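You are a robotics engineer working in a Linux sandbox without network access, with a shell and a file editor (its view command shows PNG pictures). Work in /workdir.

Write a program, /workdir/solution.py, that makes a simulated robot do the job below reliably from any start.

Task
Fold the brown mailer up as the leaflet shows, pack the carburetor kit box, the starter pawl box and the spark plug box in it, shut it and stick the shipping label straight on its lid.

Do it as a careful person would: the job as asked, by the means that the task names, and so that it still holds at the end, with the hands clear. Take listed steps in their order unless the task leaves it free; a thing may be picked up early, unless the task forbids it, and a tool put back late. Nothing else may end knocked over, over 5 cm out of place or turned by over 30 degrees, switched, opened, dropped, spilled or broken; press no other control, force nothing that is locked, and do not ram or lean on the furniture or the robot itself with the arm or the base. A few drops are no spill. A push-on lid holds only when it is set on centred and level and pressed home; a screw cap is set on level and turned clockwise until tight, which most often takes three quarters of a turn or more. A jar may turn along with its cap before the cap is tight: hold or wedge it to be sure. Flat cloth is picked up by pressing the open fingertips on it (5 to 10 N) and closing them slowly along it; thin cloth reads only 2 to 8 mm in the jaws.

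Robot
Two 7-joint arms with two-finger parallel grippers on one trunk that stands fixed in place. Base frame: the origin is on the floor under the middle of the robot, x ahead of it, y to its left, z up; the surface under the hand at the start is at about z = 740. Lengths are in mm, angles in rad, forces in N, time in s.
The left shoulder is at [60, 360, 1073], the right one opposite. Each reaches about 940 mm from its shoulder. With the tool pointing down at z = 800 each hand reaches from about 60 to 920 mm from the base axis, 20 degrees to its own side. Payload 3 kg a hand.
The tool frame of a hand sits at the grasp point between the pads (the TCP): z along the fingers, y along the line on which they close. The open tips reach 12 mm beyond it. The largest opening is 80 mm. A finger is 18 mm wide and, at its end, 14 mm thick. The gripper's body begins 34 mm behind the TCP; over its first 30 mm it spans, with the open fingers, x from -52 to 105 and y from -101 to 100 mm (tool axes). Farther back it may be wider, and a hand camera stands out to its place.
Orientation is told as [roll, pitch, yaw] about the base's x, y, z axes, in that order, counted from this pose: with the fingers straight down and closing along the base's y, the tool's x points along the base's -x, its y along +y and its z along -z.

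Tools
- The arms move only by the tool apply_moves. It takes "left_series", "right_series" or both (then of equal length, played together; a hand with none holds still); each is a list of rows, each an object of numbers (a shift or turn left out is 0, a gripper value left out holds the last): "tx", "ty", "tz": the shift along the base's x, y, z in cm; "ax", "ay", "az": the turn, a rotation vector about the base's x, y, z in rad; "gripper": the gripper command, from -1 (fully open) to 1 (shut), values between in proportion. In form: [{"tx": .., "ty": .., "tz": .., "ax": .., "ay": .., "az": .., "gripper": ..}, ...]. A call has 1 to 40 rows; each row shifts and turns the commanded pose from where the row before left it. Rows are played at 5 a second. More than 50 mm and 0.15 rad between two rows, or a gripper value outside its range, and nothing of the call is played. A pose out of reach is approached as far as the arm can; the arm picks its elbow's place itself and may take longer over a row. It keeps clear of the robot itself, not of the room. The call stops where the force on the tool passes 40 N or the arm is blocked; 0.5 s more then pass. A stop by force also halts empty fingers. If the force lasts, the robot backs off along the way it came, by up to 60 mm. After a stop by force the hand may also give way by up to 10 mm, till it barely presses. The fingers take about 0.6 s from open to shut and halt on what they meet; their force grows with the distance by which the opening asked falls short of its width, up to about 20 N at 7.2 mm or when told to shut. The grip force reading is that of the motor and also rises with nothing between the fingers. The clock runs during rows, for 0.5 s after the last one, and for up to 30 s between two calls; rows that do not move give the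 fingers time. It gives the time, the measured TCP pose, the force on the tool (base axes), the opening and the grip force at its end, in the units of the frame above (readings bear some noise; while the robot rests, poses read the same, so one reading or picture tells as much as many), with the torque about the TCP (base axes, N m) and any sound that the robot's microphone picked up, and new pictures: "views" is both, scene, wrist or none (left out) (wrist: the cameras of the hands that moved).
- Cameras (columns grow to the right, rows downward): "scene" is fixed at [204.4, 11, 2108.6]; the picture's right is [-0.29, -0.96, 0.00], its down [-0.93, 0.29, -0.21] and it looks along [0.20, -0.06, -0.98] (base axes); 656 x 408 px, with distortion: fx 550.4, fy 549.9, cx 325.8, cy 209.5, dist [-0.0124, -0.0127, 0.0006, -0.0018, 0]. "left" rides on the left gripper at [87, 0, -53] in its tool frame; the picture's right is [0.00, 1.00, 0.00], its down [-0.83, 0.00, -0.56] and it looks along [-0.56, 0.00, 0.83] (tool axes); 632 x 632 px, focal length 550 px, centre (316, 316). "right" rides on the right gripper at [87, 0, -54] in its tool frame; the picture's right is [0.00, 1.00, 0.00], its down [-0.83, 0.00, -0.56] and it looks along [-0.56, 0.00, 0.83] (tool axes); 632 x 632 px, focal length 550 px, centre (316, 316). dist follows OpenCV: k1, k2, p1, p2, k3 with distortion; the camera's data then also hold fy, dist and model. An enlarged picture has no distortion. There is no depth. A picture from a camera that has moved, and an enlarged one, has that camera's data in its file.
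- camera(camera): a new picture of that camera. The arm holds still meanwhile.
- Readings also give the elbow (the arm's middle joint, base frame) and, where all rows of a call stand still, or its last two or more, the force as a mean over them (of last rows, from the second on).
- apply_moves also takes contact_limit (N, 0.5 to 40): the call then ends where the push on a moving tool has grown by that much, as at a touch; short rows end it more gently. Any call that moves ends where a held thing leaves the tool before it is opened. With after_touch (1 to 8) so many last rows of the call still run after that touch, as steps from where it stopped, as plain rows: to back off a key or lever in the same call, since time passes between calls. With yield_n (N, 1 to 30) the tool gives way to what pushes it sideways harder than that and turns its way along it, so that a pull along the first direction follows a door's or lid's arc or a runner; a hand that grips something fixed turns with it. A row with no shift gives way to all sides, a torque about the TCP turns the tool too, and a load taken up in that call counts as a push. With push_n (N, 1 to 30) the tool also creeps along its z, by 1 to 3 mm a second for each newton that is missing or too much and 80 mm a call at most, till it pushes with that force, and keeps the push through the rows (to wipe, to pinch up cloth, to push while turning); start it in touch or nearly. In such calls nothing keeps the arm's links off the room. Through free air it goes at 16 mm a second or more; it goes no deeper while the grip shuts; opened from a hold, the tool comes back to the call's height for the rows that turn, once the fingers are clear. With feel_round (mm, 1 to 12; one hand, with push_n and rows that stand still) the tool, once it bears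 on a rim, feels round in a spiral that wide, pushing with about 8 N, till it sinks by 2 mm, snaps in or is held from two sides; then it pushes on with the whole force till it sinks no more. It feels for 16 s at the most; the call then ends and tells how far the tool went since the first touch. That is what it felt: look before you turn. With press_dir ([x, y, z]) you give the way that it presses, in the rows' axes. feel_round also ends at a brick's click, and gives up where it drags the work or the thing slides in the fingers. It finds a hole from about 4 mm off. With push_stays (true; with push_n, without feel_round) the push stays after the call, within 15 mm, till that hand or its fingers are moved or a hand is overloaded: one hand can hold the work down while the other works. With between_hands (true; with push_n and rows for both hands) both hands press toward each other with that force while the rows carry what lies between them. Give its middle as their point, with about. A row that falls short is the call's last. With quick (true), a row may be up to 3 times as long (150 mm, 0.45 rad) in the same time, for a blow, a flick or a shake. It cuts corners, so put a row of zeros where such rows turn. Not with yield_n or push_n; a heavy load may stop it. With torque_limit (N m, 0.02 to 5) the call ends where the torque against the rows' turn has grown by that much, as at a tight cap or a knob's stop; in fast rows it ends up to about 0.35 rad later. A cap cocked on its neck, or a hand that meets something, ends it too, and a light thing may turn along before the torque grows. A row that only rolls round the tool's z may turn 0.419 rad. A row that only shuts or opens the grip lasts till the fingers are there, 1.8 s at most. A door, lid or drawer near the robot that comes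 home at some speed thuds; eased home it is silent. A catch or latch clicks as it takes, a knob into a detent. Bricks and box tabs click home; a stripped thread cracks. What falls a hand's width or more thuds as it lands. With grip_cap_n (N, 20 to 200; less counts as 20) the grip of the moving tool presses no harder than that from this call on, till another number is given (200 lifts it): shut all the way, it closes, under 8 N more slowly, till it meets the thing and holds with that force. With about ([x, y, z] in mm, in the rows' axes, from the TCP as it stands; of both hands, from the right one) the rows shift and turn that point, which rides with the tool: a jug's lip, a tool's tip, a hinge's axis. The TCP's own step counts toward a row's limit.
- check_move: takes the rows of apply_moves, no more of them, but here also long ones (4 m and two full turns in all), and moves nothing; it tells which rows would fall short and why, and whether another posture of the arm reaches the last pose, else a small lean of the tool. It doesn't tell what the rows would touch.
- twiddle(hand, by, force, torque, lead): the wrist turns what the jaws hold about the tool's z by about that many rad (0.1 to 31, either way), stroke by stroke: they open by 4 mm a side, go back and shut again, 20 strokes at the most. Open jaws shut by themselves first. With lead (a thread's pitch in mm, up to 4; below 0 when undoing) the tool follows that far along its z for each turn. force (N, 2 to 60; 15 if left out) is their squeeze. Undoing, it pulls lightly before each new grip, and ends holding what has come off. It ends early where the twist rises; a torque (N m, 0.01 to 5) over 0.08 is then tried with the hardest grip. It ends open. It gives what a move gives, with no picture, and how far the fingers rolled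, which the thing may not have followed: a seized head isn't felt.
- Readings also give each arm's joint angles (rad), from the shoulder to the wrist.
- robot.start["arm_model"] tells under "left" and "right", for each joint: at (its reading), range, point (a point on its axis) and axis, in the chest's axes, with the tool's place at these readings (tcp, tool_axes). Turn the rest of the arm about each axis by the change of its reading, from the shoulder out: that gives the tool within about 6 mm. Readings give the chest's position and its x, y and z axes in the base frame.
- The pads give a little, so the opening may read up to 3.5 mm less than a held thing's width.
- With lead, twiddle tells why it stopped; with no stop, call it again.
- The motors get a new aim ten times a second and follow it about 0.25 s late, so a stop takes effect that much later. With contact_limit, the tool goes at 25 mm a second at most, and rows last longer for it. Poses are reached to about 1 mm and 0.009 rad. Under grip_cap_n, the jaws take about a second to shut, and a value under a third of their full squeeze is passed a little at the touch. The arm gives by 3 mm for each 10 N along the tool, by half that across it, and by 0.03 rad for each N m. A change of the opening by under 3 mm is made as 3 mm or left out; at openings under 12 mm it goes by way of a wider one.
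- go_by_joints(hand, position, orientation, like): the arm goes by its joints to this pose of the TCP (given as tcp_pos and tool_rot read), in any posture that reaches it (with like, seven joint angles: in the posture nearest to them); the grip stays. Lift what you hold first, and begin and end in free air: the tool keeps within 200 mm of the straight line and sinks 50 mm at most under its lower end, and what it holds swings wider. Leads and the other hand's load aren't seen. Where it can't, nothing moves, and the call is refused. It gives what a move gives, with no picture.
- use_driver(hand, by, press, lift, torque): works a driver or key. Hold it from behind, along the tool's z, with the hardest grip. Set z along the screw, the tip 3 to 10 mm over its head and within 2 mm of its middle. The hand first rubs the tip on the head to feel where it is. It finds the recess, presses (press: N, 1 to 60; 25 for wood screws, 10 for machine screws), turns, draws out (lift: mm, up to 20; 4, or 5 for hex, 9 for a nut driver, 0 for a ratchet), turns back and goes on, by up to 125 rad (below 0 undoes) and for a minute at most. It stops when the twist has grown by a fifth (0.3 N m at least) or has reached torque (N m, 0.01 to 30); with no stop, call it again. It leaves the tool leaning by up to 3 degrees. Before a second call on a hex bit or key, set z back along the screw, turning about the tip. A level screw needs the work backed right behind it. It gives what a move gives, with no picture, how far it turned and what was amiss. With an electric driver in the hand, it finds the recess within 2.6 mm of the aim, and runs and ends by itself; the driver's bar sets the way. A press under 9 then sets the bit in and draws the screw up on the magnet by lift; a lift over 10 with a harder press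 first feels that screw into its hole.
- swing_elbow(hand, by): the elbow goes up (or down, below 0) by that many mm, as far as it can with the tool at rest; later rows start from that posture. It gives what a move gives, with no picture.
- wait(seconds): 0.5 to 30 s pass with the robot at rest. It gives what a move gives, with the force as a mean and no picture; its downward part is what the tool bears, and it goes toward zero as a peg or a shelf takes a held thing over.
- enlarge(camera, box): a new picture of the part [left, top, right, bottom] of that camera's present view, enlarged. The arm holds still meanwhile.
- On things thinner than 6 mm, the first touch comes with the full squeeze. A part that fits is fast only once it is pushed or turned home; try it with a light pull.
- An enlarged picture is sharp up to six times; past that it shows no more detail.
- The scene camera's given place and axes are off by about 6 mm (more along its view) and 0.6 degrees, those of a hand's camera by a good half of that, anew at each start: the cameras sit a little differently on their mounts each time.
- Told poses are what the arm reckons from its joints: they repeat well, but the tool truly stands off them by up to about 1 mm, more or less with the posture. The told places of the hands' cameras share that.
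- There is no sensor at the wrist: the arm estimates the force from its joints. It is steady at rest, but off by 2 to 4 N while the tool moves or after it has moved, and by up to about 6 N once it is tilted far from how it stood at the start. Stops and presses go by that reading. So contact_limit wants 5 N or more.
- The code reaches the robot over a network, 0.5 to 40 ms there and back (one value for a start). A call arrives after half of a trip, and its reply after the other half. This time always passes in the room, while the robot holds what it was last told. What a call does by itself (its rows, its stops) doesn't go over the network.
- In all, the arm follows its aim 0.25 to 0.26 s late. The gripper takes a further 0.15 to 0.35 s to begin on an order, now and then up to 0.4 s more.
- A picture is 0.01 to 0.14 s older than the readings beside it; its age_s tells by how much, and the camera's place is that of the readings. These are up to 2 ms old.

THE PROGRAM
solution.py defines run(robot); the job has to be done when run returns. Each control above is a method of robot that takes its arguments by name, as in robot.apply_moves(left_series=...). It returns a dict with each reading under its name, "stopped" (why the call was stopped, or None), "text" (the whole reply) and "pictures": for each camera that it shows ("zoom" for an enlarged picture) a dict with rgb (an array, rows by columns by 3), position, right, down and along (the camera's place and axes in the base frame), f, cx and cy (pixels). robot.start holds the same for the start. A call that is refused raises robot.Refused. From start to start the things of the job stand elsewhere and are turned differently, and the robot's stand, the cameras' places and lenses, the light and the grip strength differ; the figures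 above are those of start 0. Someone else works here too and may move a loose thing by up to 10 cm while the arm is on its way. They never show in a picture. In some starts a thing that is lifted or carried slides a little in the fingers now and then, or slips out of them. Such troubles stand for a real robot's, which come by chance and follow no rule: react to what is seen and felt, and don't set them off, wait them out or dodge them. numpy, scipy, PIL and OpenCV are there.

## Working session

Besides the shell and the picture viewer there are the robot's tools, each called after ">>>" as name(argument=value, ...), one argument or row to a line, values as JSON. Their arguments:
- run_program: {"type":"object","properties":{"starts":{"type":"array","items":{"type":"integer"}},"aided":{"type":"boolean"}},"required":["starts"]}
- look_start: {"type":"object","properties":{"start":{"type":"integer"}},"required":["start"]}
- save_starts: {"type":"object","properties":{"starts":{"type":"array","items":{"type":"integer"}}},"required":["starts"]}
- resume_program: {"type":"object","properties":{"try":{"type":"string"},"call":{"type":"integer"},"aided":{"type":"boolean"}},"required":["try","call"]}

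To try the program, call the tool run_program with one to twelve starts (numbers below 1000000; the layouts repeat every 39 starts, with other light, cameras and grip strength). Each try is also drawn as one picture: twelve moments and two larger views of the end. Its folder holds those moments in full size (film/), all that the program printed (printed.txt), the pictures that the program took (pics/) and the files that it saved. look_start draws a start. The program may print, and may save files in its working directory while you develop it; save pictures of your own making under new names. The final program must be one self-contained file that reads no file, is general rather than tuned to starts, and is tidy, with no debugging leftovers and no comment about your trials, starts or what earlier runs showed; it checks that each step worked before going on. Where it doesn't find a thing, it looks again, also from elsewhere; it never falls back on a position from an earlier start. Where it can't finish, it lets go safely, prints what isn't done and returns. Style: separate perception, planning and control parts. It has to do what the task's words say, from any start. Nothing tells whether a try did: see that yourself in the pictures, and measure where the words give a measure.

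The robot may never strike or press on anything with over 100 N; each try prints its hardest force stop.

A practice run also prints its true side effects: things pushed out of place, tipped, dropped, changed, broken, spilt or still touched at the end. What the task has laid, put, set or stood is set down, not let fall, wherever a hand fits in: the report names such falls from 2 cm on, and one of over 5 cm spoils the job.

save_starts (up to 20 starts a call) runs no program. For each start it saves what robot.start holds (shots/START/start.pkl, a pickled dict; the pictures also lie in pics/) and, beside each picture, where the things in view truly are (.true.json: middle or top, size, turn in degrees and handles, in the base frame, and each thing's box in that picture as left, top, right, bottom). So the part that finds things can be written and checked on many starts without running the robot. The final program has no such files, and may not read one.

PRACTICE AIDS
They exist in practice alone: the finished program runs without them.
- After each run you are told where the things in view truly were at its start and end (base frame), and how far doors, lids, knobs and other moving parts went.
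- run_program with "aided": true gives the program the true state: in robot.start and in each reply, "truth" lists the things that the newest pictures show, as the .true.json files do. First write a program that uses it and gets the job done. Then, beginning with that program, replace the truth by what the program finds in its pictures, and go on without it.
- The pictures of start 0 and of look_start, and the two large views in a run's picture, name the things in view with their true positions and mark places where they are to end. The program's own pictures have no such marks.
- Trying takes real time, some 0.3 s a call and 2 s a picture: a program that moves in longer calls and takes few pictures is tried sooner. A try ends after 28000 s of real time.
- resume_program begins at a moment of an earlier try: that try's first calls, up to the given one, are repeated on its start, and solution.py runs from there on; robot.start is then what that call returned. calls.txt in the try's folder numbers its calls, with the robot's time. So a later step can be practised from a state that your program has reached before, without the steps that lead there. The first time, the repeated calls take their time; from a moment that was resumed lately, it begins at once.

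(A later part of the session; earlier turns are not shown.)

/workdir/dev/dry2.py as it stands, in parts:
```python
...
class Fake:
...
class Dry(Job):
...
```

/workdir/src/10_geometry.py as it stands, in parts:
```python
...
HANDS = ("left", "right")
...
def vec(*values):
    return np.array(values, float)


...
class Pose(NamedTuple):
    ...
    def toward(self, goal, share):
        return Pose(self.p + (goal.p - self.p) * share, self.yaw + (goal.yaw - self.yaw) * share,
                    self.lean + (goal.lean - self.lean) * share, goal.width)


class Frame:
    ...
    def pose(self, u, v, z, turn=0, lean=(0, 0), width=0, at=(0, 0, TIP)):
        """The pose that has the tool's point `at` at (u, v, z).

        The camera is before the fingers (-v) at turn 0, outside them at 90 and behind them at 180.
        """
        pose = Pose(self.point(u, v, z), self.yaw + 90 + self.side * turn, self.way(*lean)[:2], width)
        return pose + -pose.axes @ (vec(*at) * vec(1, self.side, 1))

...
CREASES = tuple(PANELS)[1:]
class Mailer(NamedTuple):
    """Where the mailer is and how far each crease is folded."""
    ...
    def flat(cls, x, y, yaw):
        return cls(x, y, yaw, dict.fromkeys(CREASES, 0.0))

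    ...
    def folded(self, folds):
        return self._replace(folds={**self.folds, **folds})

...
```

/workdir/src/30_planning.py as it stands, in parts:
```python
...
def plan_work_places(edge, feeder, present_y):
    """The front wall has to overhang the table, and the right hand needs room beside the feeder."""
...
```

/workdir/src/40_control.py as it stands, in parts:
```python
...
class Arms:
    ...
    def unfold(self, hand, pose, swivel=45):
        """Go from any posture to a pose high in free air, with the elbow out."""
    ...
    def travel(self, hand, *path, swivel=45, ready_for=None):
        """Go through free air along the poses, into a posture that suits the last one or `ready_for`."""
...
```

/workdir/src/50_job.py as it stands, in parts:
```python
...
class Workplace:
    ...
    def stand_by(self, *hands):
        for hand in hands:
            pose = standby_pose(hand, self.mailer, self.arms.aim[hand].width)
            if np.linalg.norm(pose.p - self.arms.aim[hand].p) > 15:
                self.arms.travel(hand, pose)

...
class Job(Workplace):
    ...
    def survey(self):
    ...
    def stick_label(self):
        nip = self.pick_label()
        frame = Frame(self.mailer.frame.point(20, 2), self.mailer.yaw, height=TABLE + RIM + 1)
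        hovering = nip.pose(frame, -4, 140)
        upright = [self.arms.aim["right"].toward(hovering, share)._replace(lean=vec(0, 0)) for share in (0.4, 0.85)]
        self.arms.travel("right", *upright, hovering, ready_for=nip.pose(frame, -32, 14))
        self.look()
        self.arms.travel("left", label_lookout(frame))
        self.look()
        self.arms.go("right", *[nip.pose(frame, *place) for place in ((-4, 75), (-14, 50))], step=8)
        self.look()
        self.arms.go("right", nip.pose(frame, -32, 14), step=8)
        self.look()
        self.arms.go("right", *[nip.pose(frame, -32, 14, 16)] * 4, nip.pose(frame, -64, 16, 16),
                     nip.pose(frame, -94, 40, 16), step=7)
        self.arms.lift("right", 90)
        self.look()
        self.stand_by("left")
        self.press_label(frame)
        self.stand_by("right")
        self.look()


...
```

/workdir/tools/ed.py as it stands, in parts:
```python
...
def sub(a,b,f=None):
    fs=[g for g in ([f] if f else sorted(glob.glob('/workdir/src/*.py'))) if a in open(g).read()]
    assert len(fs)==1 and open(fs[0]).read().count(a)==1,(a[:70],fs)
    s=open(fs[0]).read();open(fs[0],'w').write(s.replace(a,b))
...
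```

```bash
cd /workdir; cat src/40_control.py; cat /tmp/dbg.py; cat dev/dry2.py
```

```text
# ======================================================================================
# Control
# ======================================================================================

DOWNWARD = {"press_dir": [0, 0, -1]}


class Blocked(Failed):
    """A hand has run into something."""


class Arms:
    """Moves the hands through poses and keeps the newest readings."""

    def __init__(self, robot):
        self.robot = robot
        self.readings = dict(robot.start)
        chest = vec(*robot.start["chest position"])
        self.kinematics = {hand: Kinematics(robot.start["arm_model"][hand], hand, chest) for hand in HANDS}
        self.aim = {hand: self.pose(hand) for hand in HANDS}
        self.trail = []                  # the rows played since a hand was last in free air

    def call(self, control, **arguments):
        reply = getattr(self.robot, control)(**arguments)
        self.readings.update(reply)
        return reply

    def pose(self, hand):
        axes = Rotation.from_euler("xyz", self.readings[f"{hand}_tool_rot"]).as_matrix() @ FINGERS_DOWN
        return Pose.from_axes(hand, self.readings[f"{hand}_tcp_pos"], axes, self.width(hand))

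    def width(self, hand):
        return self.readings[f"{hand}_grip_width"]

    def force(self, hand):
        return vec(*self.readings[f"{hand}_wrist_force"])

    def joints(self, hand):
        return vec(*self.readings[f"{hand}_joint angles"])

    def wait(self, seconds):
        self.call("wait", seconds=seconds)

    def resume_from_measured(self, hand):
        self.aim[hand] = self.pose(hand).grip(self.aim[hand].width)

    def _rows(self, paths, step, turn):
        """The poses of each hand, row by row, beginning with the present ones."""
        rows = {hand: [self.aim[hand]] for hand in paths}
        for index in range(max(map(len, paths.values()))):
            legs = {hand: (rows[hand][-1], path[min(index, len(path) - 1)]) for hand, path in paths.items()}
            count = max(1, *(int(np.ceil(share - 1e-6)) for start, end in legs.values() for share in (
                np.linalg.norm(end.p - start.p) / step,
                np.linalg.norm([end.yaw - start.yaw, *(end.lean - start.lean)]) / turn)))
            for hand, (start, end) in legs.items():
                rows[hand] += [start.toward(end, (row + 1) / count) for row in range(count)]
        return rows

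    @staticmethod
    def _series(poses):
        return [dict(zip(("tx", "ty", "tz", "ax", "ay", "az", "gripper"), map(float, (
            *(end.p - start.p) / 10, *Rotation.from_matrix(end.axes @ start.axes.T).as_rotvec(),
            np.clip(1 - end.width / 40, -1, 1))))) for start, end in zip(poses, poses[1:])]

    def move(self, paths, step=40, turn=8, carrying=False, **options):
        """Play a list of poses for each given hand; returns whether `contact_limit` ended it early."""
        rows = self._rows(paths, step, turn)
        while min(map(len, rows.values())) > 1:
            played = {hand: poses[:41] for hand, poses in rows.items()}
            reply = self.call("apply_moves", **{f"{hand}_series": self._series(poses)
                                                for hand, poses in played.items()}, **options)
            stop, short = reply["stopped"] or "", "out of reach" in reply["text"]
            row = re.search(r"row (\d+)", stop)
            done = int(row[1]) if row else 40
            self.trail = [] if "push_n" in options else [
                *self.trail, {hand: poses[:done] for hand, poses in played.items()}]
            for hand, poses in played.items():
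                self.aim[hand] = poses[min(done, len(poses) - 1)]
                if stop or short or "push_n" in options:
                    self.resume_from_measured(hand)
            if "left the tool" in stop:
                if carrying:
                    raise Failed("the fingers have lost their hold")
                rows = self._rows({hand: poses[done:] for hand, poses in rows.items()}, step, turn)
            elif stop and "contact_limit" in options:
                return True
            elif stop or short and any(np.linalg.norm(self.aim[hand].p - played[hand][-1].p) > 12 for hand in rows):
                raise Blocked(stop or "a pose is out of reach")
            else:
                rows = {hand: poses[40:] for hand, poses in rows.items()}
        return False

    def retrace(self):
        """Go back the way the hands came."""
        for rows in self.trail[::-1]:
            self.move({hand: poses[::-1] for hand, poses in rows.items()})

    def go(self, hand, *poses, **options):
        return self.move({hand: poses}, **options)

    def grip(self, hand, width, rows=4, **options):
        return self.go(hand, *[self.aim[hand].grip(width)] * rows, **options)

    def lift(self, hand, height):
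        self.go(hand, self.aim[hand] + 12 * Z, self.aim[hand] + height * Z, step=30)
        self.resume_from_measured(hand)
        self.trail = []

    def bear(self, hand, force, *poses, **options):
        """Press straight down along the poses, or where the hand is."""
        self.go(hand, *poses or [self.aim[hand]] * 8, push_n=force, **DOWNWARD, **options)

    def hold_down(self, hand, force, rows=12):
        """Press straight down from close above, and keep pressing while the other hand works."""
        self.bear(hand, force, *[self.aim[hand]] * rows, push_stays=True)
        self.bear(hand, force, *[self.aim[hand] + self.force(hand) * vec(0.35, 0.35, 0)] * 4, push_stays=True)
        if self.force(hand)[2] < force / 2:
            raise Failed(f"the {hand} hand finds nothing to press on")

    def _by_joints(self, hand, pose, joints):
        angles = Rotation.from_matrix(pose.axes @ FINGERS_DOWN).as_euler("xyz")
        try:
            reply = self.call("go_by_joints", hand=hand, position=pose.p.tolist(),
                              orientation=angles.tolist(), like=joints.tolist())
        except self.robot.Refused:
            return False
        self.aim[hand], self.trail = pose.grip(self.aim[hand].width), []
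        if reply["stopped"]:
            self.resume_from_measured(hand)
            raise Failed(reply["stopped"])
        return True

    def unfold(self, hand, pose, swivel=45):
        """Go from any posture to a pose high in free air, with the elbow out."""
        joints = self.kinematics[hand].posture(pose, swivel)
        for share in (0.5, 1.0):
            if self._by_joints(hand, pose, joints):
                break
            self.go(hand, self.aim[hand].toward(pose, share))
        else:
            self._by_joints(hand, pose, joints)

    def travel(self, hand, *path, swivel=45, ready_for=None):
        """Go through free air along the poses, into a posture that suits the last one or `ready_for`."""
        if abs(path[-1].width - self.aim[hand].width) > 0.5:
            self.grip(hand, path[-1].width, 1)
        poses = [self.aim[hand]]
        for end in path:
            start = poses[-1]
            count = int(max(6, np.linalg.norm(end.p - start.p) / 15, abs(end.yaw - start.yaw) / 6))
            poses += [start.toward(end, (index + 1) / count) for index in range(count)]
        arm = self.kinematics[hand]
        goal = arm.reach(arm.posture(ready_for or path[-1], swivel), path[-1])
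        for pose, joints in arm.route(self.joints(hand), poses, goal):
            if not self._by_joints(hand, pose, joints):
                self.go(hand, pose.grip(self.aim[hand].width))
import sys
n,step=int(sys.argv[1]),int(sys.argv[2]);sys.argv=['x',str(n)]
src_=open('/workdir/dev/dry2.py').read().split("if __name__")[0];exec(src_)
np.set_printoptions(precision=2,suppress=True,linewidth=200)
r=Fake(n);j=Dry(r);r.check=lambda *a:None
g=r.go_by_joints;am=r.apply_moves
def gj(hand,position,orientation,like):
    o=g(hand,position,orientation,like)
    if r.step==step:p=j.arms.aim[hand];print('J',r.at,hand,np.round(position),np.array(like),'->',r.q[hand],round(r.K[hand].swivel(r.q[hand])))
    return o
def a2(**kw):
    o=am(**kw)
    if r.step==step:
        for h in HANDS:
            if kw.get(h+'_series'):print('M',r.at,h,np.round(r.P[h][0]),r.q[h],round(r.K[h].swivel(r.q[h])))
    return o
r.go_by_joints=gj;r.apply_moves=a2
for i,(name,f,_) in enumerate(j.steps()[:step+1]):r.step=i;f()
print(j.mailer[:3],j.label.origin,j.label.yaw)
"""kinematic dry run: python3 dev/dry2.py layouts [from to]"""
import sys,pickle,json,types,collections,numpy as np
sys.path.insert(0,'/workdir')
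src=''.join(open(f).read() for f in sorted(__import__('glob').glob('/workdir/src/[1-5]*.py')))
S=types.ModuleType('sol');exec(compile(src,'sol','exec'),S.__dict__);globals().update({k:v for k,v in S.__dict__.items() if k[0]!='_'})
np.set_printoptions(precision=1,suppress=True,linewidth=200)
EDGE=json.load(open('/workdir/tools/edges.json'))
def parts(w):
    P={'body':((-20,-102,-108),(20,102,-34)),'cam':((72,-20,-83),(108,20,-50)),'stalk':((20,-10,-95),(72,10,-70)),'blk':((-52,-17,-84),(-20,17,-46)),'l7':((-42,-42,-260),(42,42,-108)),
       'f+':((-9,w/2,-8),(9,w/2+13.3,12.2)),'f-':((-9,-w/2-13.3,-8),(9,-w/2,12.2)),'u+':((-10,w/2+2,-34),(10,w/2+23,-14)),'u-':((-10,-w/2-23,-34),(10,-w/2-2,-14))}
    return list(P),np.array([v[0] for v in P.values()],float),np.array([v[1] for v in P.values()],float)
def cloud(lo,hi,d=14): return np.stack(np.meshgrid(*[np.linspace(a,b,int((b-a)/d)+2) for a,b in zip(lo,hi)]),-1).reshape(-1,3)
def boxd(pts,lo,hi):
    q=np.maximum(lo[:,None]-pts,pts-hi[:,None]);return np.linalg.norm(np.maximum(q,0),axis=2)+np.minimum(q.max(2),0)
PC={k:(lambda g,p:g[polygon_distance(*g.T,p.outline)<1])(cloud(p.outline.min(0).tolist()+[0],p.outline.max(0).tolist()+[0],12)[::2,:2],p) for k,p in PANELS.items()}
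def links(K,q):
    c,C,P,Ax=K.forward(q);a=Ax[5]*K.side
    L=[(P[3],P[3]*.45+P[4]*.55,62),(P[3]*.45+P[4]*.55+a*45,P[4]+a*70,45),(P[4],P[4]+a*60,52),(P[4],c-C[:,2]*215,50),(c-C[:,2]*155,c-C[:,2]*245,48)]
    return np.concatenate([np.c_[np.linspace(a,b,6),[r]*6] for a,b,r in L])
class Fake:
    class Refused(Exception):pass
    def __init__(s,n):
        st=pickle.load(open(f'/workdir/shots/{n}/start.pkl','rb'));st.update(text='',stopped=None);s.start=st;s.s=dict(st);s.t=0;s.n=0
        s.K={h:Kinematics(st['arm_model'][h],h,vec(*st['chest position'])) for h in HANDS};s.q={h:vec(*st[h+'_joint angles']) for h in HANDS}
        s.K['left'].low[1]=s.K['right'].low[1]=-1.73
        s.P={h:(vec(*st[h+'_tcp_pos']),Rotation.from_euler('xyz',st[h+'_tool_rot']).as_matrix()@FINGERS_DOWN) for h in HANDS}
        s.T={}
        for c in('scene','left','right'):s.T.update({t['name']:t for t in json.load(open(f'/workdir/shots/{n}/pics/000_{c}.true.json'))['things']})
        s.edge=EDGE[str(n)];t=s.T['shipping label'];s.label=Frame(t['centre'],t['yaw'],height=815)
        s.feeder=cloud((-60,-28,-75),(60,92,0),15)@s.label.axes.T+s.label.origin;s.worst={};s.card=None
        s.leaf=np.array([(s.edge+490+z*.3,y,740+z) for y in range(-250,251,25) for z in range(0,266,22)])
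    def where(s):
        f=sys._getframe(2);L=[]
        while f:
            if f.f_code.co_filename=='sol' and isinstance(f.f_locals.get('self'),Workplace):L.append(f'{f.f_code.co_name}:{f.f_lineno-L0}')
            f=f.f_back
        return f'{s.step}.'+'<'.join(L[:2])
    def note(s,k,v,lim):
        if v<lim:k=(s.at,k);s.worst[k]=min(s.worst.get(k,1e9),v)
    def check(s,P,q,moving,free):
        J=s.job
        if J.mailer and s.card is not J.mailer:
            s.card=J.mailer;pl=J.mailer.placements();s.pts=np.concatenate([PC[k]@R[:,:2].T+t for k,(R,t) in pl.items()]);s.names=[k for k in pl for _ in PC[k]]
        Kk={h:links(s.K[h],q[h]) for h in HANDS};H={h:parts(s.s[h+'_grip_width']) for h in HANDS}
        a,b=Kk.values();s.note('arms',(np.linalg.norm(a[:,None,:3]-b[:,:3],axis=2)-a[:,3:]-b[:,3]).min(),20)
        for h in HANDS:
            o=OTHER[h];N,lo,hi=H[h];loc=lambda X_:(X_-P[h][0])@P[h][1]
            d=boxd(loc(Kk[o][:,:3]),lo[:4],hi[:4])-Kk[o][:,3];s.note(h[0]+' hand/arm',d.min(),25)
            if h not in moving:continue
            m=np.minimum(q[h]-s.K[h].low,s.K[h].high-q[h]);s.note(f'{h[0]} j{m.argmin()+1}',m.min()*100,10);s.note(h[0]+' j2neg',q[h][1]*100,0)
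            if np.linalg.norm(P[h][0]-P[o][0])<330:
                pts=np.concatenate([cloud(l,u,22) for l,u in zip(*H[o][1:])])@P[o][1].T+P[o][0];d=boxd(loc(pts),lo,hi).min(1);s.note(f'{h[0]} {N[d.argmin()]}/hand',d.min(),15)
            V=np.array([list(itertools.product(*zip(l,u))) for l,u in zip(lo,hi)])@P[h][1].T+P[h][0];z=np.where(V[...,0]>s.edge,V[...,2],999).min(1)[:9 if free else 5];s.note(f'{h[0]} {N[z.argmin()]}/table',z.min()-740,6)
            s.note(h[0]+' arm/table',(Kk[h][:,2]-Kk[h][:,3]).min()-740,20)
            for name,pts,k,lim in(('feeder',s.feeder,9 if 'label' not in s.at else 5,10),('leaflet',s.leaf,9,10)):
                d=boxd(loc(pts),lo[:k],hi[:k]).min(1);s.note(f'{h[0]} {N[d.argmin()]}/{name}',d.min(),lim)
            if s.card and (free or '-c' in sys.argv):
                k=9 if free else 5;d=boxd(loc(s.pts),lo[:k],hi[:k]);i,j=np.unravel_index(d.argmin(),d.shape);s.note(f'{h[0]} {N[i]}/{s.names[j]}',d.min(),10 if free else 3)
                d=np.linalg.norm(Kk[h][:,None,:3]-s.pts[::3],axis=2)-Kk[h][:,3:];s.note(f'{h[0]} arm/card',d.min(),5)
            for n,B in J.boxes.items():
                if np.linalg.norm(P[h][0][:2]-B[:2])<200 and not('pick_box' in s.at or 'pack' in s.at or 'park' in s.at):
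                    d=boxd(loc(B.corners),lo,hi).min(1);s.note(f'{h[0]} {N[d.argmin()]}/box',d.min(),10)
    def reply(s):
        for h in HANDS:s.s.update({h+'_tcp_pos':s.P[h][0].tolist(),h+'_tool_rot':Rotation.from_matrix(s.P[h][1]@FINGERS_DOWN).as_euler('xyz').tolist(),h+'_joint angles':s.q[h].tolist()})
        s.n+=1;return dict(s.s)
    def solve(s,h,q):
        p,R=s.P[h];pose=types.SimpleNamespace(p=p,axes=R);q=np.clip(s.K[h].reach(q,pose,3),s.K[h].low,s.K[h].high);e=np.linalg.norm(s.K[h].forward(q)[0]-p);s.note(h[0]+' reach',-e,-2.5);return q
    def apply_moves(s,left_series=None,right_series=None,**kw):
        R={h:r for h,r in(('left',left_series),('right',right_series)) if r};s.at=s.where();n=len(next(iter(R.values())));s.t+=n*.2+.5;assert n<=40
        for i in range(n):
            moved=False
            for h,rows in R.items():
                r=rows[i];d=vec(r['tx'],r['ty'],r['tz'])*10;a=vec(r['ax'],r['ay'],r['az']);assert np.linalg.norm(d)<=50 and np.linalg.norm(a)<=.15,(s.at,d,a)
                s.P[h]=(s.P[h][0]+d,Rotation.from_rotvec(a).as_matrix()@s.P[h][1]);s.s[h+'_grip_width']=round(40*(1-r['gripper']),1)
                if abs(np.r_[d,a]).max()>1e-6:s.q[h]=s.solve(h,s.q[h]);moved=True
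                s.s[h+'_wrist_force']=[0,0,kw.get('push_n',0)]
            if moved and (i%2 or i==n-1):s.check(s.P,s.q,R,False)
        return s.reply()
    def go_by_joints(s,hand,position,orientation,like):
        h=hand;s.at=s.where()+'T';q0=s.q[h];s.P[h]=(vec(*position),Rotation.from_euler('xyz',orientation).as_matrix()@FINGERS_DOWN);s.q[h]=s.solve(h,vec(*like));D=abs(s.q[h]-q0).max();s.t+=.6+D*1.4;s.s[h+'_wrist_force']=[0,0,0]
        for t in np.linspace(0,1,int(D/.12)+2)[1:]:
            q=q0+(s.q[h]-q0)*t;s.check({**s.P,h:s.K[h].forward(q)[:2]},{**s.q,h:q},[h],True)
        return s.reply()
    def wait(s,seconds):s.t+=seconds;return s.reply()
class Blind:
    def __getattr__(s,k):return lambda *a,**k:None
class Dry(Job):
    def __init__(s,r):
        super().__init__(r);s.r=r;r.job=s;s.eyes=Blind();real=s.arms.width
        def width(h):
            f=sys._getframe(1);n=f.f_code.co_name
            return {'pinch':2.9,'pinch_flap':2.9,'roll_side':9.1,'lock_side':9.1,'pick_label':.4}.get(n) or (f.f_locals['box'].size[1] if 'box' in f.f_locals else real(h))
        s.arms.width=width
    def survey(s):
        T=s.r.T;t=T['brown mailer'];s.mailer=Mailer.flat(*t['centre'][:2],t['yaw']);s.edge=s.r.edge;s.label=s.r.label
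        s.boxes={k:Box(*T[k]['centre'][:2],T[k]['yaw'],BOX_SIZES[k]) if k in T else Box(s.edge+300,480,0,BOX_SIZES[k]) for k in BOX_SIZES}
        for h in HANDS:s.arms.unfold(h,rest_pose(h))
    def look(s,worked=None,*a,**k):s.mailer=s.mailer.folded(worked or {})
    def search(s,finder,views,hand):
        L=sys._getframe(1).f_locals;return s.boxes[L['name']] if 'name' in L else s.label
    def confirm(s):pass
    def set_down(s,*a):super().set_down(*a);s.done=True
S.box_in_mailer=lambda *a:'box' in sys._getframe(1).f_locals
L0=src[:src.index('ENDS = {')].count('\n')-6
def one(n):
    r=Fake(n);j=Dry(r);err=''
    for i,(name,f,_) in enumerate(j.steps()[:TO]):
        r.step=i
        try:f()
        except Failed as e:err=f'{name}: {e}';break
        if i<FROM:r.worst={}
    return n,r.worst,err,r.t,r.n,tuple(j.places or ())
a=[x for x in sys.argv[1:] if x[0]!='-'];FROM,TO=(int(a[1]),int(a[2])) if len(a)>1 else (0,99)
if __name__=='__main__':
    import multiprocessing as mp
    A=collections.defaultdict(list)
    for n,w,err,t,c,pl in mp.Pool(2).imap(one,range(39) if a[0]=='all' else map(int,a[0].split(','))):
        if err or a[0]!='all':print(n,f'{t:.0f}s {c} calls',np.array(pl).ravel(),err)
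        for k,v in w.items():A[k].append((round(v),n))
    G=collections.defaultdict(list)
    for (at,k),v in A.items():v.sort();G[at].append(f'{k} '+','.join(f'{x}@{n}' for x,n in v[:2])+(f'(x{len(v)})' if len(v)>2 else ''))
    for at,v in sorted(G.items(),key=lambda a:int(a[0].split('.')[0])):print(at,'|',' ; '.join(v[:5]))
```

```bash
cd /workdir; for n in 7 28; do OMP_NUM_THREADS=1 python3 /tmp/dbg.py $n 18 2>&1 | cut -c1-200 | head -24 & done; wait
```

```text
M 18.pick_label:585<stick_label:608 right [ 475. -229.  927.] [-1.44  0.78  1.65  2.55 -0.93  0.89 -0.65] 45
J 18.pick_label:585<stick_label:608T right [ 622. -384.  968.] [-1.33  0.79  1.44  2.07 -0.86  1.12 -1.05] -> [-1.33  0.79  1.44  2.07 -0.86  1.12 -1.05] 46
J 18.pick_label:585<stick_label:608T right [ 675. -440.  982.] [-1.21  0.8   1.31  1.84 -0.84  1.2  -1.19] -> [-1.21  0.8   1.31  1.84 -0.84  1.2  -1.19] 45
M 18.pick_label:590<stick_label:608 right [ 675. -440.  982.] [-1.21  0.8   1.31  1.84 -0.84  1.2  -1.19] 45
J 18.pick_label:590<stick_label:608T right [ 654. -398.  962.] [-1.45  0.86  1.4   2.19 -1.13  0.68 -1.15] -> [-1.45  0.86  1.4   2.19 -1.13  0.68 -1.15] 49
J 18.pick_label:590<stick_label:608T right [ 640. -370.  949.] [-1.38  0.69  1.2   2.31 -1.41  0.17 -0.97] -> [-1.38  0.69  1.2   2.31 -1.41  0.17 -0.97] 36
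J 18.pick_label:590<stick_label:608T right [ 633. -356.  942.] [-1.18  0.59  1.    2.16 -2.25 -0.05 -0.1 ] -> [-1.18  0.59  1.    2.16 -2.25 -0.05 -0.1 ] 28
M 18.pick_label:592<stick_label:608 right [ 617. -362.  819.] [-1.24  1.01  1.    2.16 -2.58  0.2  -0.11] 47
M 18.pick_label:593<stick_label:608 right [ 637. -354.  819.] [-1.17  1.02  0.97  2.09 -2.54  0.19 -0.12] 46
M 18.pick_label:594<stick_label:608 right [ 631. -357.  829.] [-1.2   0.99  0.99  2.12 -2.53  0.19 -0.12] 46
M 18.pick_label:596<stick_label:608 right [ 662. -345.  954.] [-0.99  0.54  0.83  2.08 -2.07 -0.11 -0.19] 22
J 18.stick_label:612T right [ 654. -331.  954.] [-0.44  0.37  0.25  2.09 -1.86 -0.3  -0.19] -> [-0.41  0.37  0.22  2.08 -1.88 -0.31 -0.17] 5
J 18.stick_label:612T right [ 638. -303.  954.] [ 0.26  0.4  -0.4   1.9  -2.28 -0.5   0.49] -> [ 0.26  0.4  -0.4   1.9  -2.28 -0.5   0.49] -9
J 18.stick_label:612T right [ 560. -167.  955.] [ 0.62  0.64 -0.38  1.49 -2.88 -1.06  1.57] -> [ 0.62  0.64 -0.38  1.49 -2.86 -0.58  1.57] -13
J 18.stick_label:612T right [477. -24. 956.] [ 1.24  0.46 -0.53  1.79 -3.21 -0.66  2.38] -> [ 1.24  0.47 -0.53  1.79 -2.86 -0.58  2.08] -13
J 18.stick_label:612T right [472. -15. 956.] [ 1.7   0.49 -1.04  1.94 -2.71 -0.43  2.02] -> [ 1.72  0.64 -1.13  1.88 -2.76 -0.58  2.07] -33
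J 18.stick_label:612T right [467.  -6. 957.] [ 0.64  0.04  0.09  2.45 -1.18  0.43  0.19] -> [ 0.65  0.05  0.09  2.42 -1.25  0.45  0.25] 0
J 18.stick_label:612T right [462.   3. 957.] [-0.64  0.65  1.54  2.42 -1.79  1.1   0.47] -> [-0.64  0.65  1.54  2.42 -1.79  1.1   0.47] 38
M 18.stick_label:614 left [485. 274. 927.] [-1.55  0.78  1.66  2.55 -0.91  0.9  -0.76] 45
J 18.stick_label:614T left [568. 139. 963.] [-0.91  0.77  1.45  2.12 -0.87  1.1  -1.24] -> [-0.91  0.77  1.45  2.12 -0.87  1.1  -1.24] 45
J 18.stick_label:614T left [585. 113. 970.] [-0.77  0.78  1.39  2.01 -0.86  1.14 -1.36] -> [-0.77  0.78  1.39  2.01 -0.86  1.14 -1.36] 45
M 18.stick_label:616 right [452.   3. 867.] [-0.4   0.76  1.26  2.42 -1.99  1.14  0.65] 41
M 18.stick_label:618 right [434.   3. 831.] [-0.32  0.81  1.18  2.43 -2.06  1.18  0.73] 43
M 18.stick_label:620 right [378.   3. 862.] [-0.37  0.72  1.34  2.55 -1.93  1.22  0.77] 40
M 18.pick_label:585<stick_label:608 right [ 487. -291.  927.] [-1.59  0.78  1.66  2.55 -0.91  0.91 -0.8 ] 45
J 18.pick_label:585<stick_label:608T right [ 642. -432.  982.] [-1.33  0.78  1.4   1.98 -0.85  1.17 -1.15] -> [-1.33  0.78  1.4   1.98 -0.85  1.17 -1.15] 45
M 18.pick_label:590<stick_label:608 right [ 642. -432.  982.] [-1.33  0.78  1.4   1.98 -0.85  1.17 -1.15] 45
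J 18.pick_label:590<stick_label:608T right [ 624. -390.  965.] [-1.53  0.89  1.49  2.26 -1.12  0.78 -1.14] -> [-1.53  0.89  1.49  2.26 -1.12  0.78 -1.14] 52
J 18.pick_label:590<stick_label:608T right [ 607. -347.  948.] [-1.46  0.69  1.26  2.39 -1.52  0.15 -0.92] -> [-1.46  0.69  1.26  2.39 -1.52  0.15 -0.92] 37
J 18.pick_label:590<stick_label:608T right [ 601. -333.  942.] [-1.31  0.61  1.13  2.26 -2.26 -0.02 -0.17] -> [-1.31  0.61  1.13  2.26 -2.26 -0.02 -0.17] 31
M 18.pick_label:592<stick_label:608 right [ 586. -340.  819.] [-1.31  1.04  1.04  2.26 -2.59  0.23 -0.19] 50
M 18.pick_label:593<stick_label:608 right [ 605. -331.  819.] [-1.24  1.05  1.02  2.2  -2.55  0.23 -0.2 ] 50
M 18.pick_label:594<stick_label:608 right [ 600. -334.  829.] [-1.27  1.02  1.04  2.22 -2.54  0.22 -0.19] 49
M 18.pick_label:596<stick_label:608 right [ 630. -320.  954.] [-1.16  0.56  1.02  2.19 -2.11 -0.07 -0.24] 27
J 18.stick_label:612T right [ 619. -308.  954.] [-0.73  0.33  0.57  2.24 -1.79 -0.25 -0.36] -> [-0.66  0.32  0.5   2.22 -1.82 -0.27 -0.32] 9
J 18.stick_label:612T right [ 609. -297.  954.] [-0.09  0.28 -0.03  2.09 -2.2  -0.38  0.23] -> [-0.11  0.29 -0.01  2.09 -2.18 -0.38  0.21] 0
J 18.stick_label:612T right [ 547. -227.  955.] [ 0.56  0.48 -0.41  1.73 -2.88 -0.89  1.33] -> [ 0.56  0.48 -0.41  1.73 -2.86 -0.58  1.33] -11
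J 18.stick_label:612T right [416. -79. 956.] [ 1.18  0.19 -0.31  2.15 -3.65 -0.59  2.84] -> [ 1.14  0.2  -0.29  2.15 -2.86 -0.58  2.08] -3
J 18.stick_label:612T right [410. -73. 956.] [ 1.59  0.17 -0.78  2.3  -2.93 -0.23  2.13] -> [ 2.02  0.4  -1.25  2.2  -2.86 -0.46  2.08] -22
J 18.stick_label:612T right [404. -66. 957.] [ 0.29 -0.2   0.41  2.72 -1.21  0.32  0.24] -> [ 0.28 -0.2   0.43  2.69 -1.25  0.35  0.29] -5
J 18.stick_label:612T right [398. -60. 957.] [-0.99  0.72  1.85  2.7  -1.8   1.15  0.52] -> [-0.99  0.72  1.85  2.7  -1.8   1.15  0.52] 40
M 18.stick_label:614 left [470. 211. 927.] [-1.39  0.78  1.65  2.55 -0.93  0.89 -0.6 ] 45
J 18.stick_label:614T left [521.  50. 970.] [-0.72  0.77  1.46  2.1  -0.87  1.13 -1.19] -> [-0.72  0.77  1.46  2.1  -0.87  1.13 -1.19] 45
M 18.stick_label:616 right [388. -60. 867.] [-0.65  0.66  1.45  2.68 -2.01  1.13  0.76] 38
M 18.stick_label:618 right [370. -60. 831.] [-0.5   0.71  1.31  2.69 -2.08  1.19  0.85] 40
M 18.stick_label:620 right [314. -60. 862.] [-0.6   0.66  1.56  2.8  -1.91  1.24  0.88] 38
M 18.stick_label:622 right [314. -60. 952.] [-0.93  0.78  1.99  2.83 -1.7   1.32  0.64] 41
J 18.stand_by:95<stick_label:624T left [470. 211. 927.] [-1.39  0.78  1.65  2.55 -0.93  0.89 -0.6 ] -> [-1.39  0.78  1.65  2.55 -0.93  0.89 -0.6 ] 45
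```

```bash
cd /workdir; cat src/20_perception.py src/25_things.py
```

```text
# ======================================================================================
# Perception
# ======================================================================================

CARD_WARMTH = 0.44                       # log(red / blue) of the card, over that of the grey table


def robot_spheres(arms):
    """Spheres (x, y, z, radius) that cover both arms."""
    spheres = []
    for hand in HANDS:
        pose = arms.pose(hand)
        tool = [(0, side * (pose.width / 2 + out), z, radius) for side in (-1, 1)
                for out, z, radius in ((7, 6, 14), (7, -8, 15), (12, -24, 19))]
        tool += [(0, y, z, 29) for y in range(-88, 89, 22) for z in (-52, -85)]
        tool += [(x, 0, -70, 28) for x in (-36, 45, 90)] + [(0, 0, z, 54) for z in range(-135, -270, -40)]
        spheres += [(*pose.p + pose.axes @ sphere[:3], sphere[3]) for sphere in tool]
        joints = arms.kinematics[hand].forward(arms.joints(hand))[2]
        links = [joints[0] - 330 * Z, joints[0], joints[3], joints[4], pose.drawn_back(215).p]
        for start, end in zip(links, links[1:]):
            spheres += [(*point, 95) for point in np.linspace(start, end, 7)]
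    return np.array(spheres)


class View:
    """A picture with its camera. `mount` holds the axes in which the camera's error is constant."""

    def __init__(self, camera, picture, mount, spheres):
        self.camera, self.mount = camera, mount
        self.told = (np.array(picture["position"]),
                     np.array([picture["right"], picture["down"], picture["along"]]))
        self.position, self.axes = self.told
        self.focal = vec(picture["f"], picture.get("fy", picture["f"]))
        self.centre = vec(picture["cx"], picture["cy"]) - 0.5
        self.distortion = picture.get("dist")
        self.tone = np.log(cv2.GaussianBlur(picture["rgb"].astype(np.float32), (0, 0), 0.7) + 4)
        self.clear = np.ones(self.tone.shape[:2], np.float32)
        depths = self.depth(spheres[:, :3])
        for pixel, depth, radius in zip(self.project(spheres[:, :3]), depths, spheres[:, 3]):
            if depth > 1.2 * radius and abs(pixel).max() < 4000:
                size = radius * self.focal[0] / np.sqrt(depth ** 2 - radius ** 2)
                cv2.circle(self.clear, tuple(map(int, pixel)), int(size), 0, -1)

    def correct(self, error):
        """Shift the camera by error[:3] and turn it by error[3:]."""
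        turn = Rotation.from_rotvec(self.mount @ np.radians(error[3:])).as_matrix()
        self.position, self.axes = self.told[0] + self.mount @ error[:3], self.told[1] @ turn.T

    def depth(self, points):
        return (points - self.position) @ self.axes[2]

    def project(self, points):
        local = (points - self.position) @ self.axes.T
        plane = local[..., :2] / np.maximum(local[..., 2:], 1)
        if self.distortion is not None:
            k1, k2, p1, p2, k3 = self.distortion
            square = np.minimum((plane ** 2).sum(-1, keepdims=True), 2)
            plane = (plane * (1 + square * (k1 + square * (k2 + square * k3)))
                     + 2 * plane * (plane @ (p2, p1))[..., None] + square * (p2, p1))
        return self.centre + self.focal * plane

    def ground(self, pixels, height):
        """Where the rays through the pixels meet a level plane."""
        rays = np.insert((pixels - self.centre) / self.focal, 2, 1, -1) @ self.axes
        return self.position + rays * (height - self.position[2]) / np.minimum(rays[..., 2:], -1e-3)

    @staticmethod
    def sample(image, pixels):
        return cv2.remap(image, pixels.astype(np.float32), None, cv2.INTER_LINEAR)

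    def from_above(self, image, xs, ys, height=TABLE):
        """The image as a map of a level plane; rows go along x and columns along y."""
        return self.sample(image, self.project(np.stack(np.broadcast_arrays(xs[:, None], ys, height), -1)))

    def card(self):
        """1 where the picture has the card's colour; 0 for grey things and for stronger colours."""
        warmth = (self.tone[..., 0] - self.tone[..., 2]) / CARD_WARMTH
        return np.clip(np.minimum(warmth, 2 * (2.4 - warmth)), 0, 1)


def table_tone(view):
    """The log colour of the table in this view: the least warm of the large bright areas."""
    xs, ys = np.arange(330, 800, 5.0), np.arange(-540, 540, 5.0)
    tones = view.from_above(view.tone, xs, ys)[view.from_above(view.clear, xs, ys) > 0.9]
    tones = tones[tones[:, 1] > 4.4]
    if len(tones) < 100:
        return vec(5.15, 5.1, 5.03)
    warmth = tones[:, 0] - tones[:, 2]
    return np.median(tones[abs(warmth - np.percentile(warmth, 10)) < 0.15], 0)


def best_match(evidence, template, xs, ys, yaws):
    """The (x, y, yaw, score) at which weighted polygons lie best on a map of evidence."""
    cell = xs[1] - xs[0]
    half = int(max(np.linalg.norm(outline, axis=1).max() for outline, _ in template) / cell) + 1
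    padded = cv2.copyMakeBorder(evidence, half, half, half, half, cv2.BORDER_CONSTANT, value=0)
    matches = []
    for yaw in yaws:
        kernel = np.zeros((2 * half + 1, 2 * half + 1), np.float32)
        for outline, weight in template:
            corners = Frame((0, 0), yaw).outline(outline)[:, ::-1] / cell + half
            cv2.fillConvexPoly(kernel, np.round(corners * 16).astype(np.int32), weight, shift=4)
        _, score, _, (column, row) = cv2.minMaxLoc(cv2.matchTemplate(padded, kernel, cv2.TM_CCORR))
        matches.append((xs[row], ys[column], yaw, score / abs(kernel).sum()))
    return max(matches, key=lambda match: match[3])


def merged_map(views, images, xs, ys, height=TABLE):
    """The mean from above of one image per view, over the views in which each spot is in sight."""
    total = sum(view.from_above(image * view.clear, xs, ys, height) for view, image in zip(views, images))
    return total / np.maximum(sum(view.from_above(view.clear, xs, ys, height) for view in views), 1)


def find_blank(views):
    """The flat blank, wherever it lies, to within a few mm; None if it is not in sight."""
    xs, ys = np.arange(100, 1000, 5.0), np.arange(-560, 560, 5.0)
    evidence = merged_map(views, [2 * view.card - 1 for view in views], xs, ys)
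    centre = vec(0, 60)
    template = [((panel.outline - centre) * 1.1, -0.5) for panel in PANELS.values()]
    template += [(panel.outline - centre, 1) for panel in PANELS.values()]
    yaw = best_match(evidence, template, xs, ys, range(-180, 180, 8))[2]
    x, y, yaw, score = best_match(evidence, template, xs, ys, range(yaw - 6, yaw + 7, 2))
    return Mailer.flat(*Frame((x, y), yaw).point(*-centre)[:2], yaw) if score > 0.35 else None


def find_table_edge(views):
    """The x of the table's front edge: the farthest straight step that the cameras agree on."""
    xs, ys = np.arange(205, 520, 2.0), np.arange(-560, 560, 4.0)
    lengths = {}
    for view in views:
        usable = view.from_above(view.clear * (view.card < 0.5), xs, ys) > 0.9
        tone = view.from_above(view.tone, xs, ys)
        steps = np.clip(tone[3:] - tone[:-3], -0.08, 0.08) * (usable[3:] & usable[:-3])[..., None]
        strength = np.maximum(np.linalg.norm(cv2.blur(steps, (15, 1)), axis=2) - 0.03, 0).sum(1)
        lengths.setdefault(view.camera, []).append(cv2.dilate(strength[:, None], np.ones((3, 1)))[:, 0])
    support = np.sum([np.sqrt(np.max(found, 0)) for found in lengths.values()], 0)
    last = np.flatnonzero(support > 0.7 * support.max())[-1]
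    first = max(last - 6, 0)
    return float(xs[first + np.argmax(support[first:last + 1])] + 4)


def outline_samples():
    """Points along the outline of every panel: the panel's index, the point, and the edge's way."""
    samples = []
    for index, panel in enumerate(PANELS.values()):
        for start, end in zip(panel.outline, np.roll(panel.outline, -1, 0)):
            count = int(np.linalg.norm(end - start) / 8)
            samples += [(index, start + (end - start) * (k + 0.5) / count, unit(end - start))
                        for k in range(count)]
    return [np.array(column) for column in zip(*samples)]


EDGE_PANEL, EDGE_POINT, EDGE_WAY = outline_samples()


def edge_points(mailer):
    """The outline samples in the base frame, with their edges' ways and their panels' normals."""
    turns, shifts = (np.array(part)[EDGE_PANEL] for part in zip(*mailer.placements().values()))
    return (np.einsum("nij,nj->ni", turns[..., :2], EDGE_POINT) + shifts,
            np.einsum("nij,nj->ni", turns[..., :2], EDGE_WAY), turns[..., 2])


def draw_mailer(view, mailer, shrink=1):
    mask = np.zeros(view.clear[::shrink, ::shrink].shape, np.float32)
    for polygon in mailer.polygons().values():
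        if view.depth(polygon).min() > 10:
            cv2.fillConvexPoly(mask, np.round(view.project(polygon) * 16 / shrink).astype(np.int32), 1, shift=4)
    return mask


class Matches(NamedTuple):
    """Outline samples, and where a view shows their edges."""

    index: np.ndarray
    face: np.ndarray
    pixel: np.ndarray
    across: np.ndarray
    expected: int


def match_outline(view, mailer, reach):
    """Look for the mailer's silhouette within `reach` mm of where it is expected."""
    points, ways, normals = edge_points(mailer)
    pixels = view.project(points)
    scale = view.focal[0] / np.maximum(view.depth(points), 1)[:, None]
    along = view.project(points + ways) - pixels
    across = along[:, ::-1] * (1, -1) / (np.linalg.norm(along, axis=1, keepdims=True) + 1e-9) * scale
    sides = view.sample(draw_mailer(view, mailer), pixels[:, None] + across[:, None] * [[-4], [4]])
    outward = sides[:, 0] - sides[:, 1]
    across *= np.sign(outward)[:, None]
    face = np.sign(((view.project(points + normals) - pixels) * across).sum(1)) * CARD / 2
    pixels = view.project(points + normals * face[:, None])

    offsets = np.arange(-reach - 2, reach + 2.1, 0.5)
    lines = pixels[:, None] + across[:, None] * offsets[:, None]
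    in_sight = ((abs(outward) > 0.9) & (view.sample(view.clear, lines).min(1) > 0.9)
                & (scale[:, 0] > 0.6) & (scale[:, 0] < 12))
    profile = np.mean([view.sample(view.card, lines + along[:, None] * shift) for shift in (-2, 0, 2)], 0)
    drop = cv2.filter2D(profile, -1, vec(1, 1, 1, 1, 0, -1, -1, -1, -1)[None] / 4)
    best = 4 + np.argmax((drop * (1 - 0.4 * (offsets / reach) ** 2))[:, 4:-4], 1)
    before, peak, after = (drop[np.arange(len(best)), best + step] for step in (-1, 0, 1))
    offset = offsets[best] + np.clip(0.25 * (after - before) / np.maximum(2 * peak - before - after, 1e-3), -0.5, 0.5)
    index = np.flatnonzero(in_sight & (peak > 0.35))
    return Matches(index, face[index], (pixels + across * offset[:, None])[index],
                   (across / scale ** 2)[index], int(in_sight.sum()))


CAMERA_SPREAD = {"scene": vec(6, 6, 9, 0.6, 0.6, 0.6),
                 "left": vec(3.5, 3.5, 3.5, 0.4, 0.4, 0.4),
                 "right": vec(3.5, 3.5, 3.5, 0.4, 0.4, 0.4)}


def fit_outline(views, mailer, spread, camera_errors=None, reaches=(9, 5, 3)):
    """Move the mailer, and the creases named in `spread`, till its outline lies on the pictures.

    With `camera_errors` given, the errors of those cameras are fitted too, in place.
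    Returns the mailer and the share of the expected outline that was found.
    """
    creases, cameras = list(spread), list(camera_errors or ())
    sigma = np.concatenate([(8, 8, 4), list(spread.values()), *(CAMERA_SPREAD[name] for name in cameras)])
    prior = np.concatenate([mailer[:3], [mailer.folds[name] for name in creases], np.zeros(6 * len(cameras))])

    def unpack(values):
        for name, error in zip(cameras, values[3 + len(creases):].reshape(-1, 6)):
            camera_errors[name] = error
        for view in views:
            if view.camera in cameras:
                view.correct(camera_errors[view.camera])
        return Mailer(*values[:3], mailer.folds).folded(dict(zip(creases, values[3:])))

    def misses(values):
        points, _, normals = edge_points(unpack(values))
        return np.concatenate([
            ((view.project(points[m.index] + normals[m.index] * m.face[:, None]) - m.pixel) * m.across).sum(1)
            for view, m in zip(views, matches)])

    values = prior.copy()
    for reach in reaches:
        matches = [match_outline(view, unpack(values), reach) for view in views]
        miss = misses(values)
        jacobian = np.array([(misses(values + step) - miss) / 0.01 for step in np.diag(sigma * 0.01)]).T
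        change = np.zeros(len(values))
        for tolerance in (reach, reach / 2, reach / 4, reach / 4):
            weight = 0.3 / (1 + ((miss + jacobian @ change) / tolerance) ** 2) ** 2
            change = np.linalg.solve((jacobian.T * weight) @ jacobian + np.eye(len(values)),
                                     (prior - values) / sigma - (jacobian.T * weight) @ miss)
        values = values + change * sigma
    found = np.sum(abs(misses(values)) < 2)
    return unpack(values), found / max(sum(m.expected for m in matches), 30)


def box_pixels(view, name):
    """Where the picture has the colour of the named box."""
    red, green, blue = np.moveaxis(view.tone, -1, 0)
    match = {"carburetor kit box": (red - green < -0.2) & (green - blue < -0.28) & (blue > -1.5),
             "starter pawl box": (red - green > 0.4) & (red - 2 * green + blue > 0.3) & (red > -1.5),
             "spark plug box": (green - blue > 0.55) & (2 * green - red - blue > 0.42) & (red > -1.2)}[name]
    return cv2.morphologyEx(match.astype(np.uint8), cv2.MORPH_CLOSE, np.ones((3, 3)))


def fit_box(view, contour, name, floor):
    """The box whose outline best fits a contour, on whichever face it lies, and the misfit in mm."""
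    compass = np.array([(cos(angle), sin(angle)) for angle in range(0, 360, 12)]).T
    extents = (contour @ compass).max(0) + 0.5
    (x, y), sides, yaw = cv2.minAreaRect(view.ground(contour, floor + 12)[:, :2].astype(np.float32))
    scale = view.focal[0] / view.depth(vec(x, y, floor))
    length, width, height = BOX_SIZES[name]
    fits = []
    for size, unlikely in (((length, width, height), 0), ((length, height, width), 0.7),
                           ((width, height, length), 0.7)):
        fit = least_squares(
            lambda place: ((view.project(Box(*place, size, floor).corners) @ compass).max(0) - extents) / scale,
            (x, y, yaw + 90 * (sides[1] > sides[0])), loss="soft_l1", max_nfev=12)
        fits.append((Box(*fit.x, size, floor), abs(fit.fun).mean() + unlikely))
    return min(fits, key=lambda fit: fit[1])


def find_box(views, name, edge, floor=TABLE, tolerance=1.5):
    """The named box from the view that shows it best; None if no view shows it well."""
    sightings = []
    for view in views:
        for contour in cv2.findContours(box_pixels(view, name), cv2.RETR_EXTERNAL, cv2.CHAIN_APPROX_SIMPLE)[0]:
            contour = cv2.convexHull(contour)[:, 0].astype(float)
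            on_table = view.ground(contour, floor + 12)[:, :2].astype(np.float32)
            x, y = on_table.mean(0)
            if 700 < cv2.contourArea(on_table) < 9000 and edge < x < edge + 620 and abs(y) < 600:
                box, misfit = fit_box(view, contour, name, floor)
                pixel = view.depth(box.corners[0]) / view.focal[0]
                hidden = view.sample(view.clear, view.project(box.corners)[None]).min() < 0.9
                if misfit < tolerance + pixel and not (hidden and box.size != BOX_SIZES[name]):
                    sightings.append((misfit + pixel / 2 + 2 * hidden, box))
    return min(sightings, key=lambda sighting: sighting[0])[1] if sightings else None


def box_in_mailer(views, name, mailer):
    """Whether a view shows the box's colour within the mailer's walls."""
    for view in views:
        rows, columns = np.nonzero(box_pixels(view, name) * view.clear)
        u, v, _ = mailer.frame.local(view.ground(np.c_[columns, rows], TABLE + 20)).T
        pixel = view.depth(mailer.frame.origin) / view.focal[0]
        if np.sum((abs(u) < 90) & (abs(v) < 58)) * pixel ** 2 > 400:
            return True
    return False


def label_rim(inset):
    """A template that is 1 just inside the label's edge and -1 just outside."""
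    return [(LABEL + np.sign(LABEL) * grow, weight) for grow, weight in ((inset, -1), (0, 1), (-inset, 0))]


def refine_label(views, images, guess, reach, turn):
    """The label near a guess, in images where it is lighter than what is around it; or None."""
    frame, score = guess, 0
    for cell, span, yaws in ((2.0, reach, np.arange(-turn, turn + 1, 3)), (0.7, 4, np.arange(-2.5, 2.6, 0.5))):
        xs, ys = (np.arange(middle - span - 72, middle + span + 72, cell) for middle in frame.origin[:2])
        evidence = merged_map(views, images, xs, ys, guess.origin[2])
        x, y, yaw, score = best_match(evidence, label_rim(2 * cell + 1.5), xs, ys, frame.yaw + yaws)
        frame = Frame((x, y), yaw, height=guess.origin[2])
    return frame if score > 0.2 else None


def lightness(view):
    return np.clip(view.tone[..., 1] / 0.4, -1.5, 1.5)


def find_label(views):
    """The label on its dark feeder; its frame's v points from the free end to the feeder."""
    xs, ys = np.arange(280, 1000, 4.0), np.arange(-680, 100, 4.0)
    images = [lightness(view) for view in views]
    evidence = merged_map(views, images, xs, ys, FEEDER_TOP)
    x, y, yaw, score = best_match(evidence, [(FEEDER, -1), (LABEL, 1)], xs, ys, range(-180, 180, 8))
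    if score < 0.55:
        return None
    return refine_label(views, images, Frame((x, y), yaw, height=FEEDER_TOP), 15, 15)
```

```bash
cd /workdir; cat tools/ed.py; python3 - <<'E'
import sys;sys.path.insert(0,'tools')
from ed import *
sub('src/50_job.py','''        upright = [self.arms.aim["right"].toward(hovering, share)._replace(lean=vec(0, 0)) for share in (0.4, 0.85)]
        self.arms.travel("right", *upright, hovering, ready_for=nip.pose(frame, -32, 14))
''','''        self.arms.unfold("right", self.arms.aim["right"].toward(hovering, 0.4)._replace(lean=vec(0, 0)) + 40 * Z)
        self.arms.travel("right", hovering, ready_for=nip.pose(frame, -32, 14))
''')
E
cat > /tmp/lab.py <<'E'
import sys
ns=[int(x) for x in sys.argv[1].split(',')];sys.argv=['x','0']
exec(open('/workdir/dev/dry2.py').read().split("if __name__")[0])
for n in ns:
    r=Fake(n);j=Dry(r);ck=r.check;r.check=lambda *a:None
    r.step=0;j.survey();j.places=plan_work_places(j.edge,j.feeder,j.mailer.y)
    j.mailer=Mailer.flat(*j.places.packing,-90).folded({k:90 for k in CREASES});j.boxes={}
    j.stand_by(*HANDS);low=[999]
    def c(P,q,m,free):
        if free and 'stick_label' in r.at and 'pick_label' not in r.at and 'right' in m and r.s['right_grip_width']<3:
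            p,R=P['right'];low[0]=min(low[0],(p+R[:,2]*100)[2],p[2]-80)
        ck(P,q,m,free)
    r.check=c;r.step=18;r.worst={};j.stick_label()
    print(n,round(low[0]),{k[0][3:]+' '+k[1]:round(v) for k,v in r.worst.items()})
E
(OMP_NUM_THREADS=1 python3 /tmp/lab.py $(seq -s, 0 2 38) > /tmp/a.txt 2>&1 & OMP_NUM_THREADS=1 python3 /tmp/lab.py $(seq -s, 1 2 37) > /tmp/b.txt 2>&1; wait); cat /tmp/a.txt /tmp/b.txt | cut -c1-220
```

```text
import glob
def sub(a,b,f=None):
    fs=[g for g in ([f] if f else sorted(glob.glob('/workdir/src/*.py'))) if a in open(g).read()]
    assert len(fs)==1 and open(fs[0]).read().count(a)==1,(a[:70],fs)
    s=open(fs[0]).read();open(fs[0],'w').write(s.replace(a,b))
def between(a,z,b):
    """replace from a up to (not including) z"""
    fs=[g for g in sorted(glob.glob('/workdir/src/*.py')) if a in open(g).read()];assert len(fs)==1,(a,fs)
    s=open(fs[0]).read();assert s.count(a)==1,a;i=s.index(a);j=s.index(z,i+1) if z else len(s);open(fs[0],'w').write(s[:i]+b+s[j:])
0 855 {}
2 850 {}
4 852 {}
6 853 {}
8 854 {}
10 854 {}
12 851 {}
14 786 {'stick_label:612T r reach': -64, 'stick_label:612T r j2neg': -86, 'stick_label:612T r j6': 0}
16 853 {}
18 850 {}
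20 848 {}
22 854 {}
24 850 {}
26 854 {}
28 746 {'stick_label:612T r reach': -133, 'stick_label:612T r j6': 2, 'stick_label:612T r j5': 0, 'stick_label:612T r j2neg': -20, 'stick_label:612T r f+/front wall': 6}
30 853 {}
32 854 {}
34 849 {'pick_label:592<stick_label:608 r j6': 5, 'pick_label:593<stick_label:608 r j6': 8}
36 851 {}
38 753 {'stick_label:612T r reach': -136, 'stick_label:612T r j6': 2, 'stick_label:612T r j5': 0, 'stick_label:612T r j2neg': -15}
1 846 {}
3 850 {}
5 852 {}
7 767 {'stick_label:612T r j6': 0, 'stick_label:612T r reach': -108, 'stick_label:612T r j5': 0, 'stick_label:612T r j7': 0}
9 853 {}
11 855 {}
13 854 {}
15 849 {}
17 856 {}
19 849 {}
21 849 {}
23 844 {}
25 849 {}
27 852 {}
29 850 {}
31 763 {'stick_label:612T r reach': -106, 'stick_label:612T r j6': 2, 'stick_label:612T r j5': 0, 'stick_label:612T r j2neg': -7}
33 852 {}
35 852 {}
37 854 {}Traceback (most recent call last):
  File "<stdin>", line 3, in <module>
  File "/workdir/tools/ed.py", line 3, in sub
    fs=[g for g in ([f] if f else sorted(glob.glob('/workdir/src/*.py'))) if a in open(g).read()]
                                                                                  ~~~~^^^
FileNotFoundError: [Errno 2] No such file or directory: '        self.arms.unfold("right", self.arms.aim["right"].toward(hovering, 0.4)._replace(lean=vec(0, 0)) + 40 * Z)\n        self.arms.travel("right", hovering, ready_for=nip.pose(frame, -32, 14))\n'
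```

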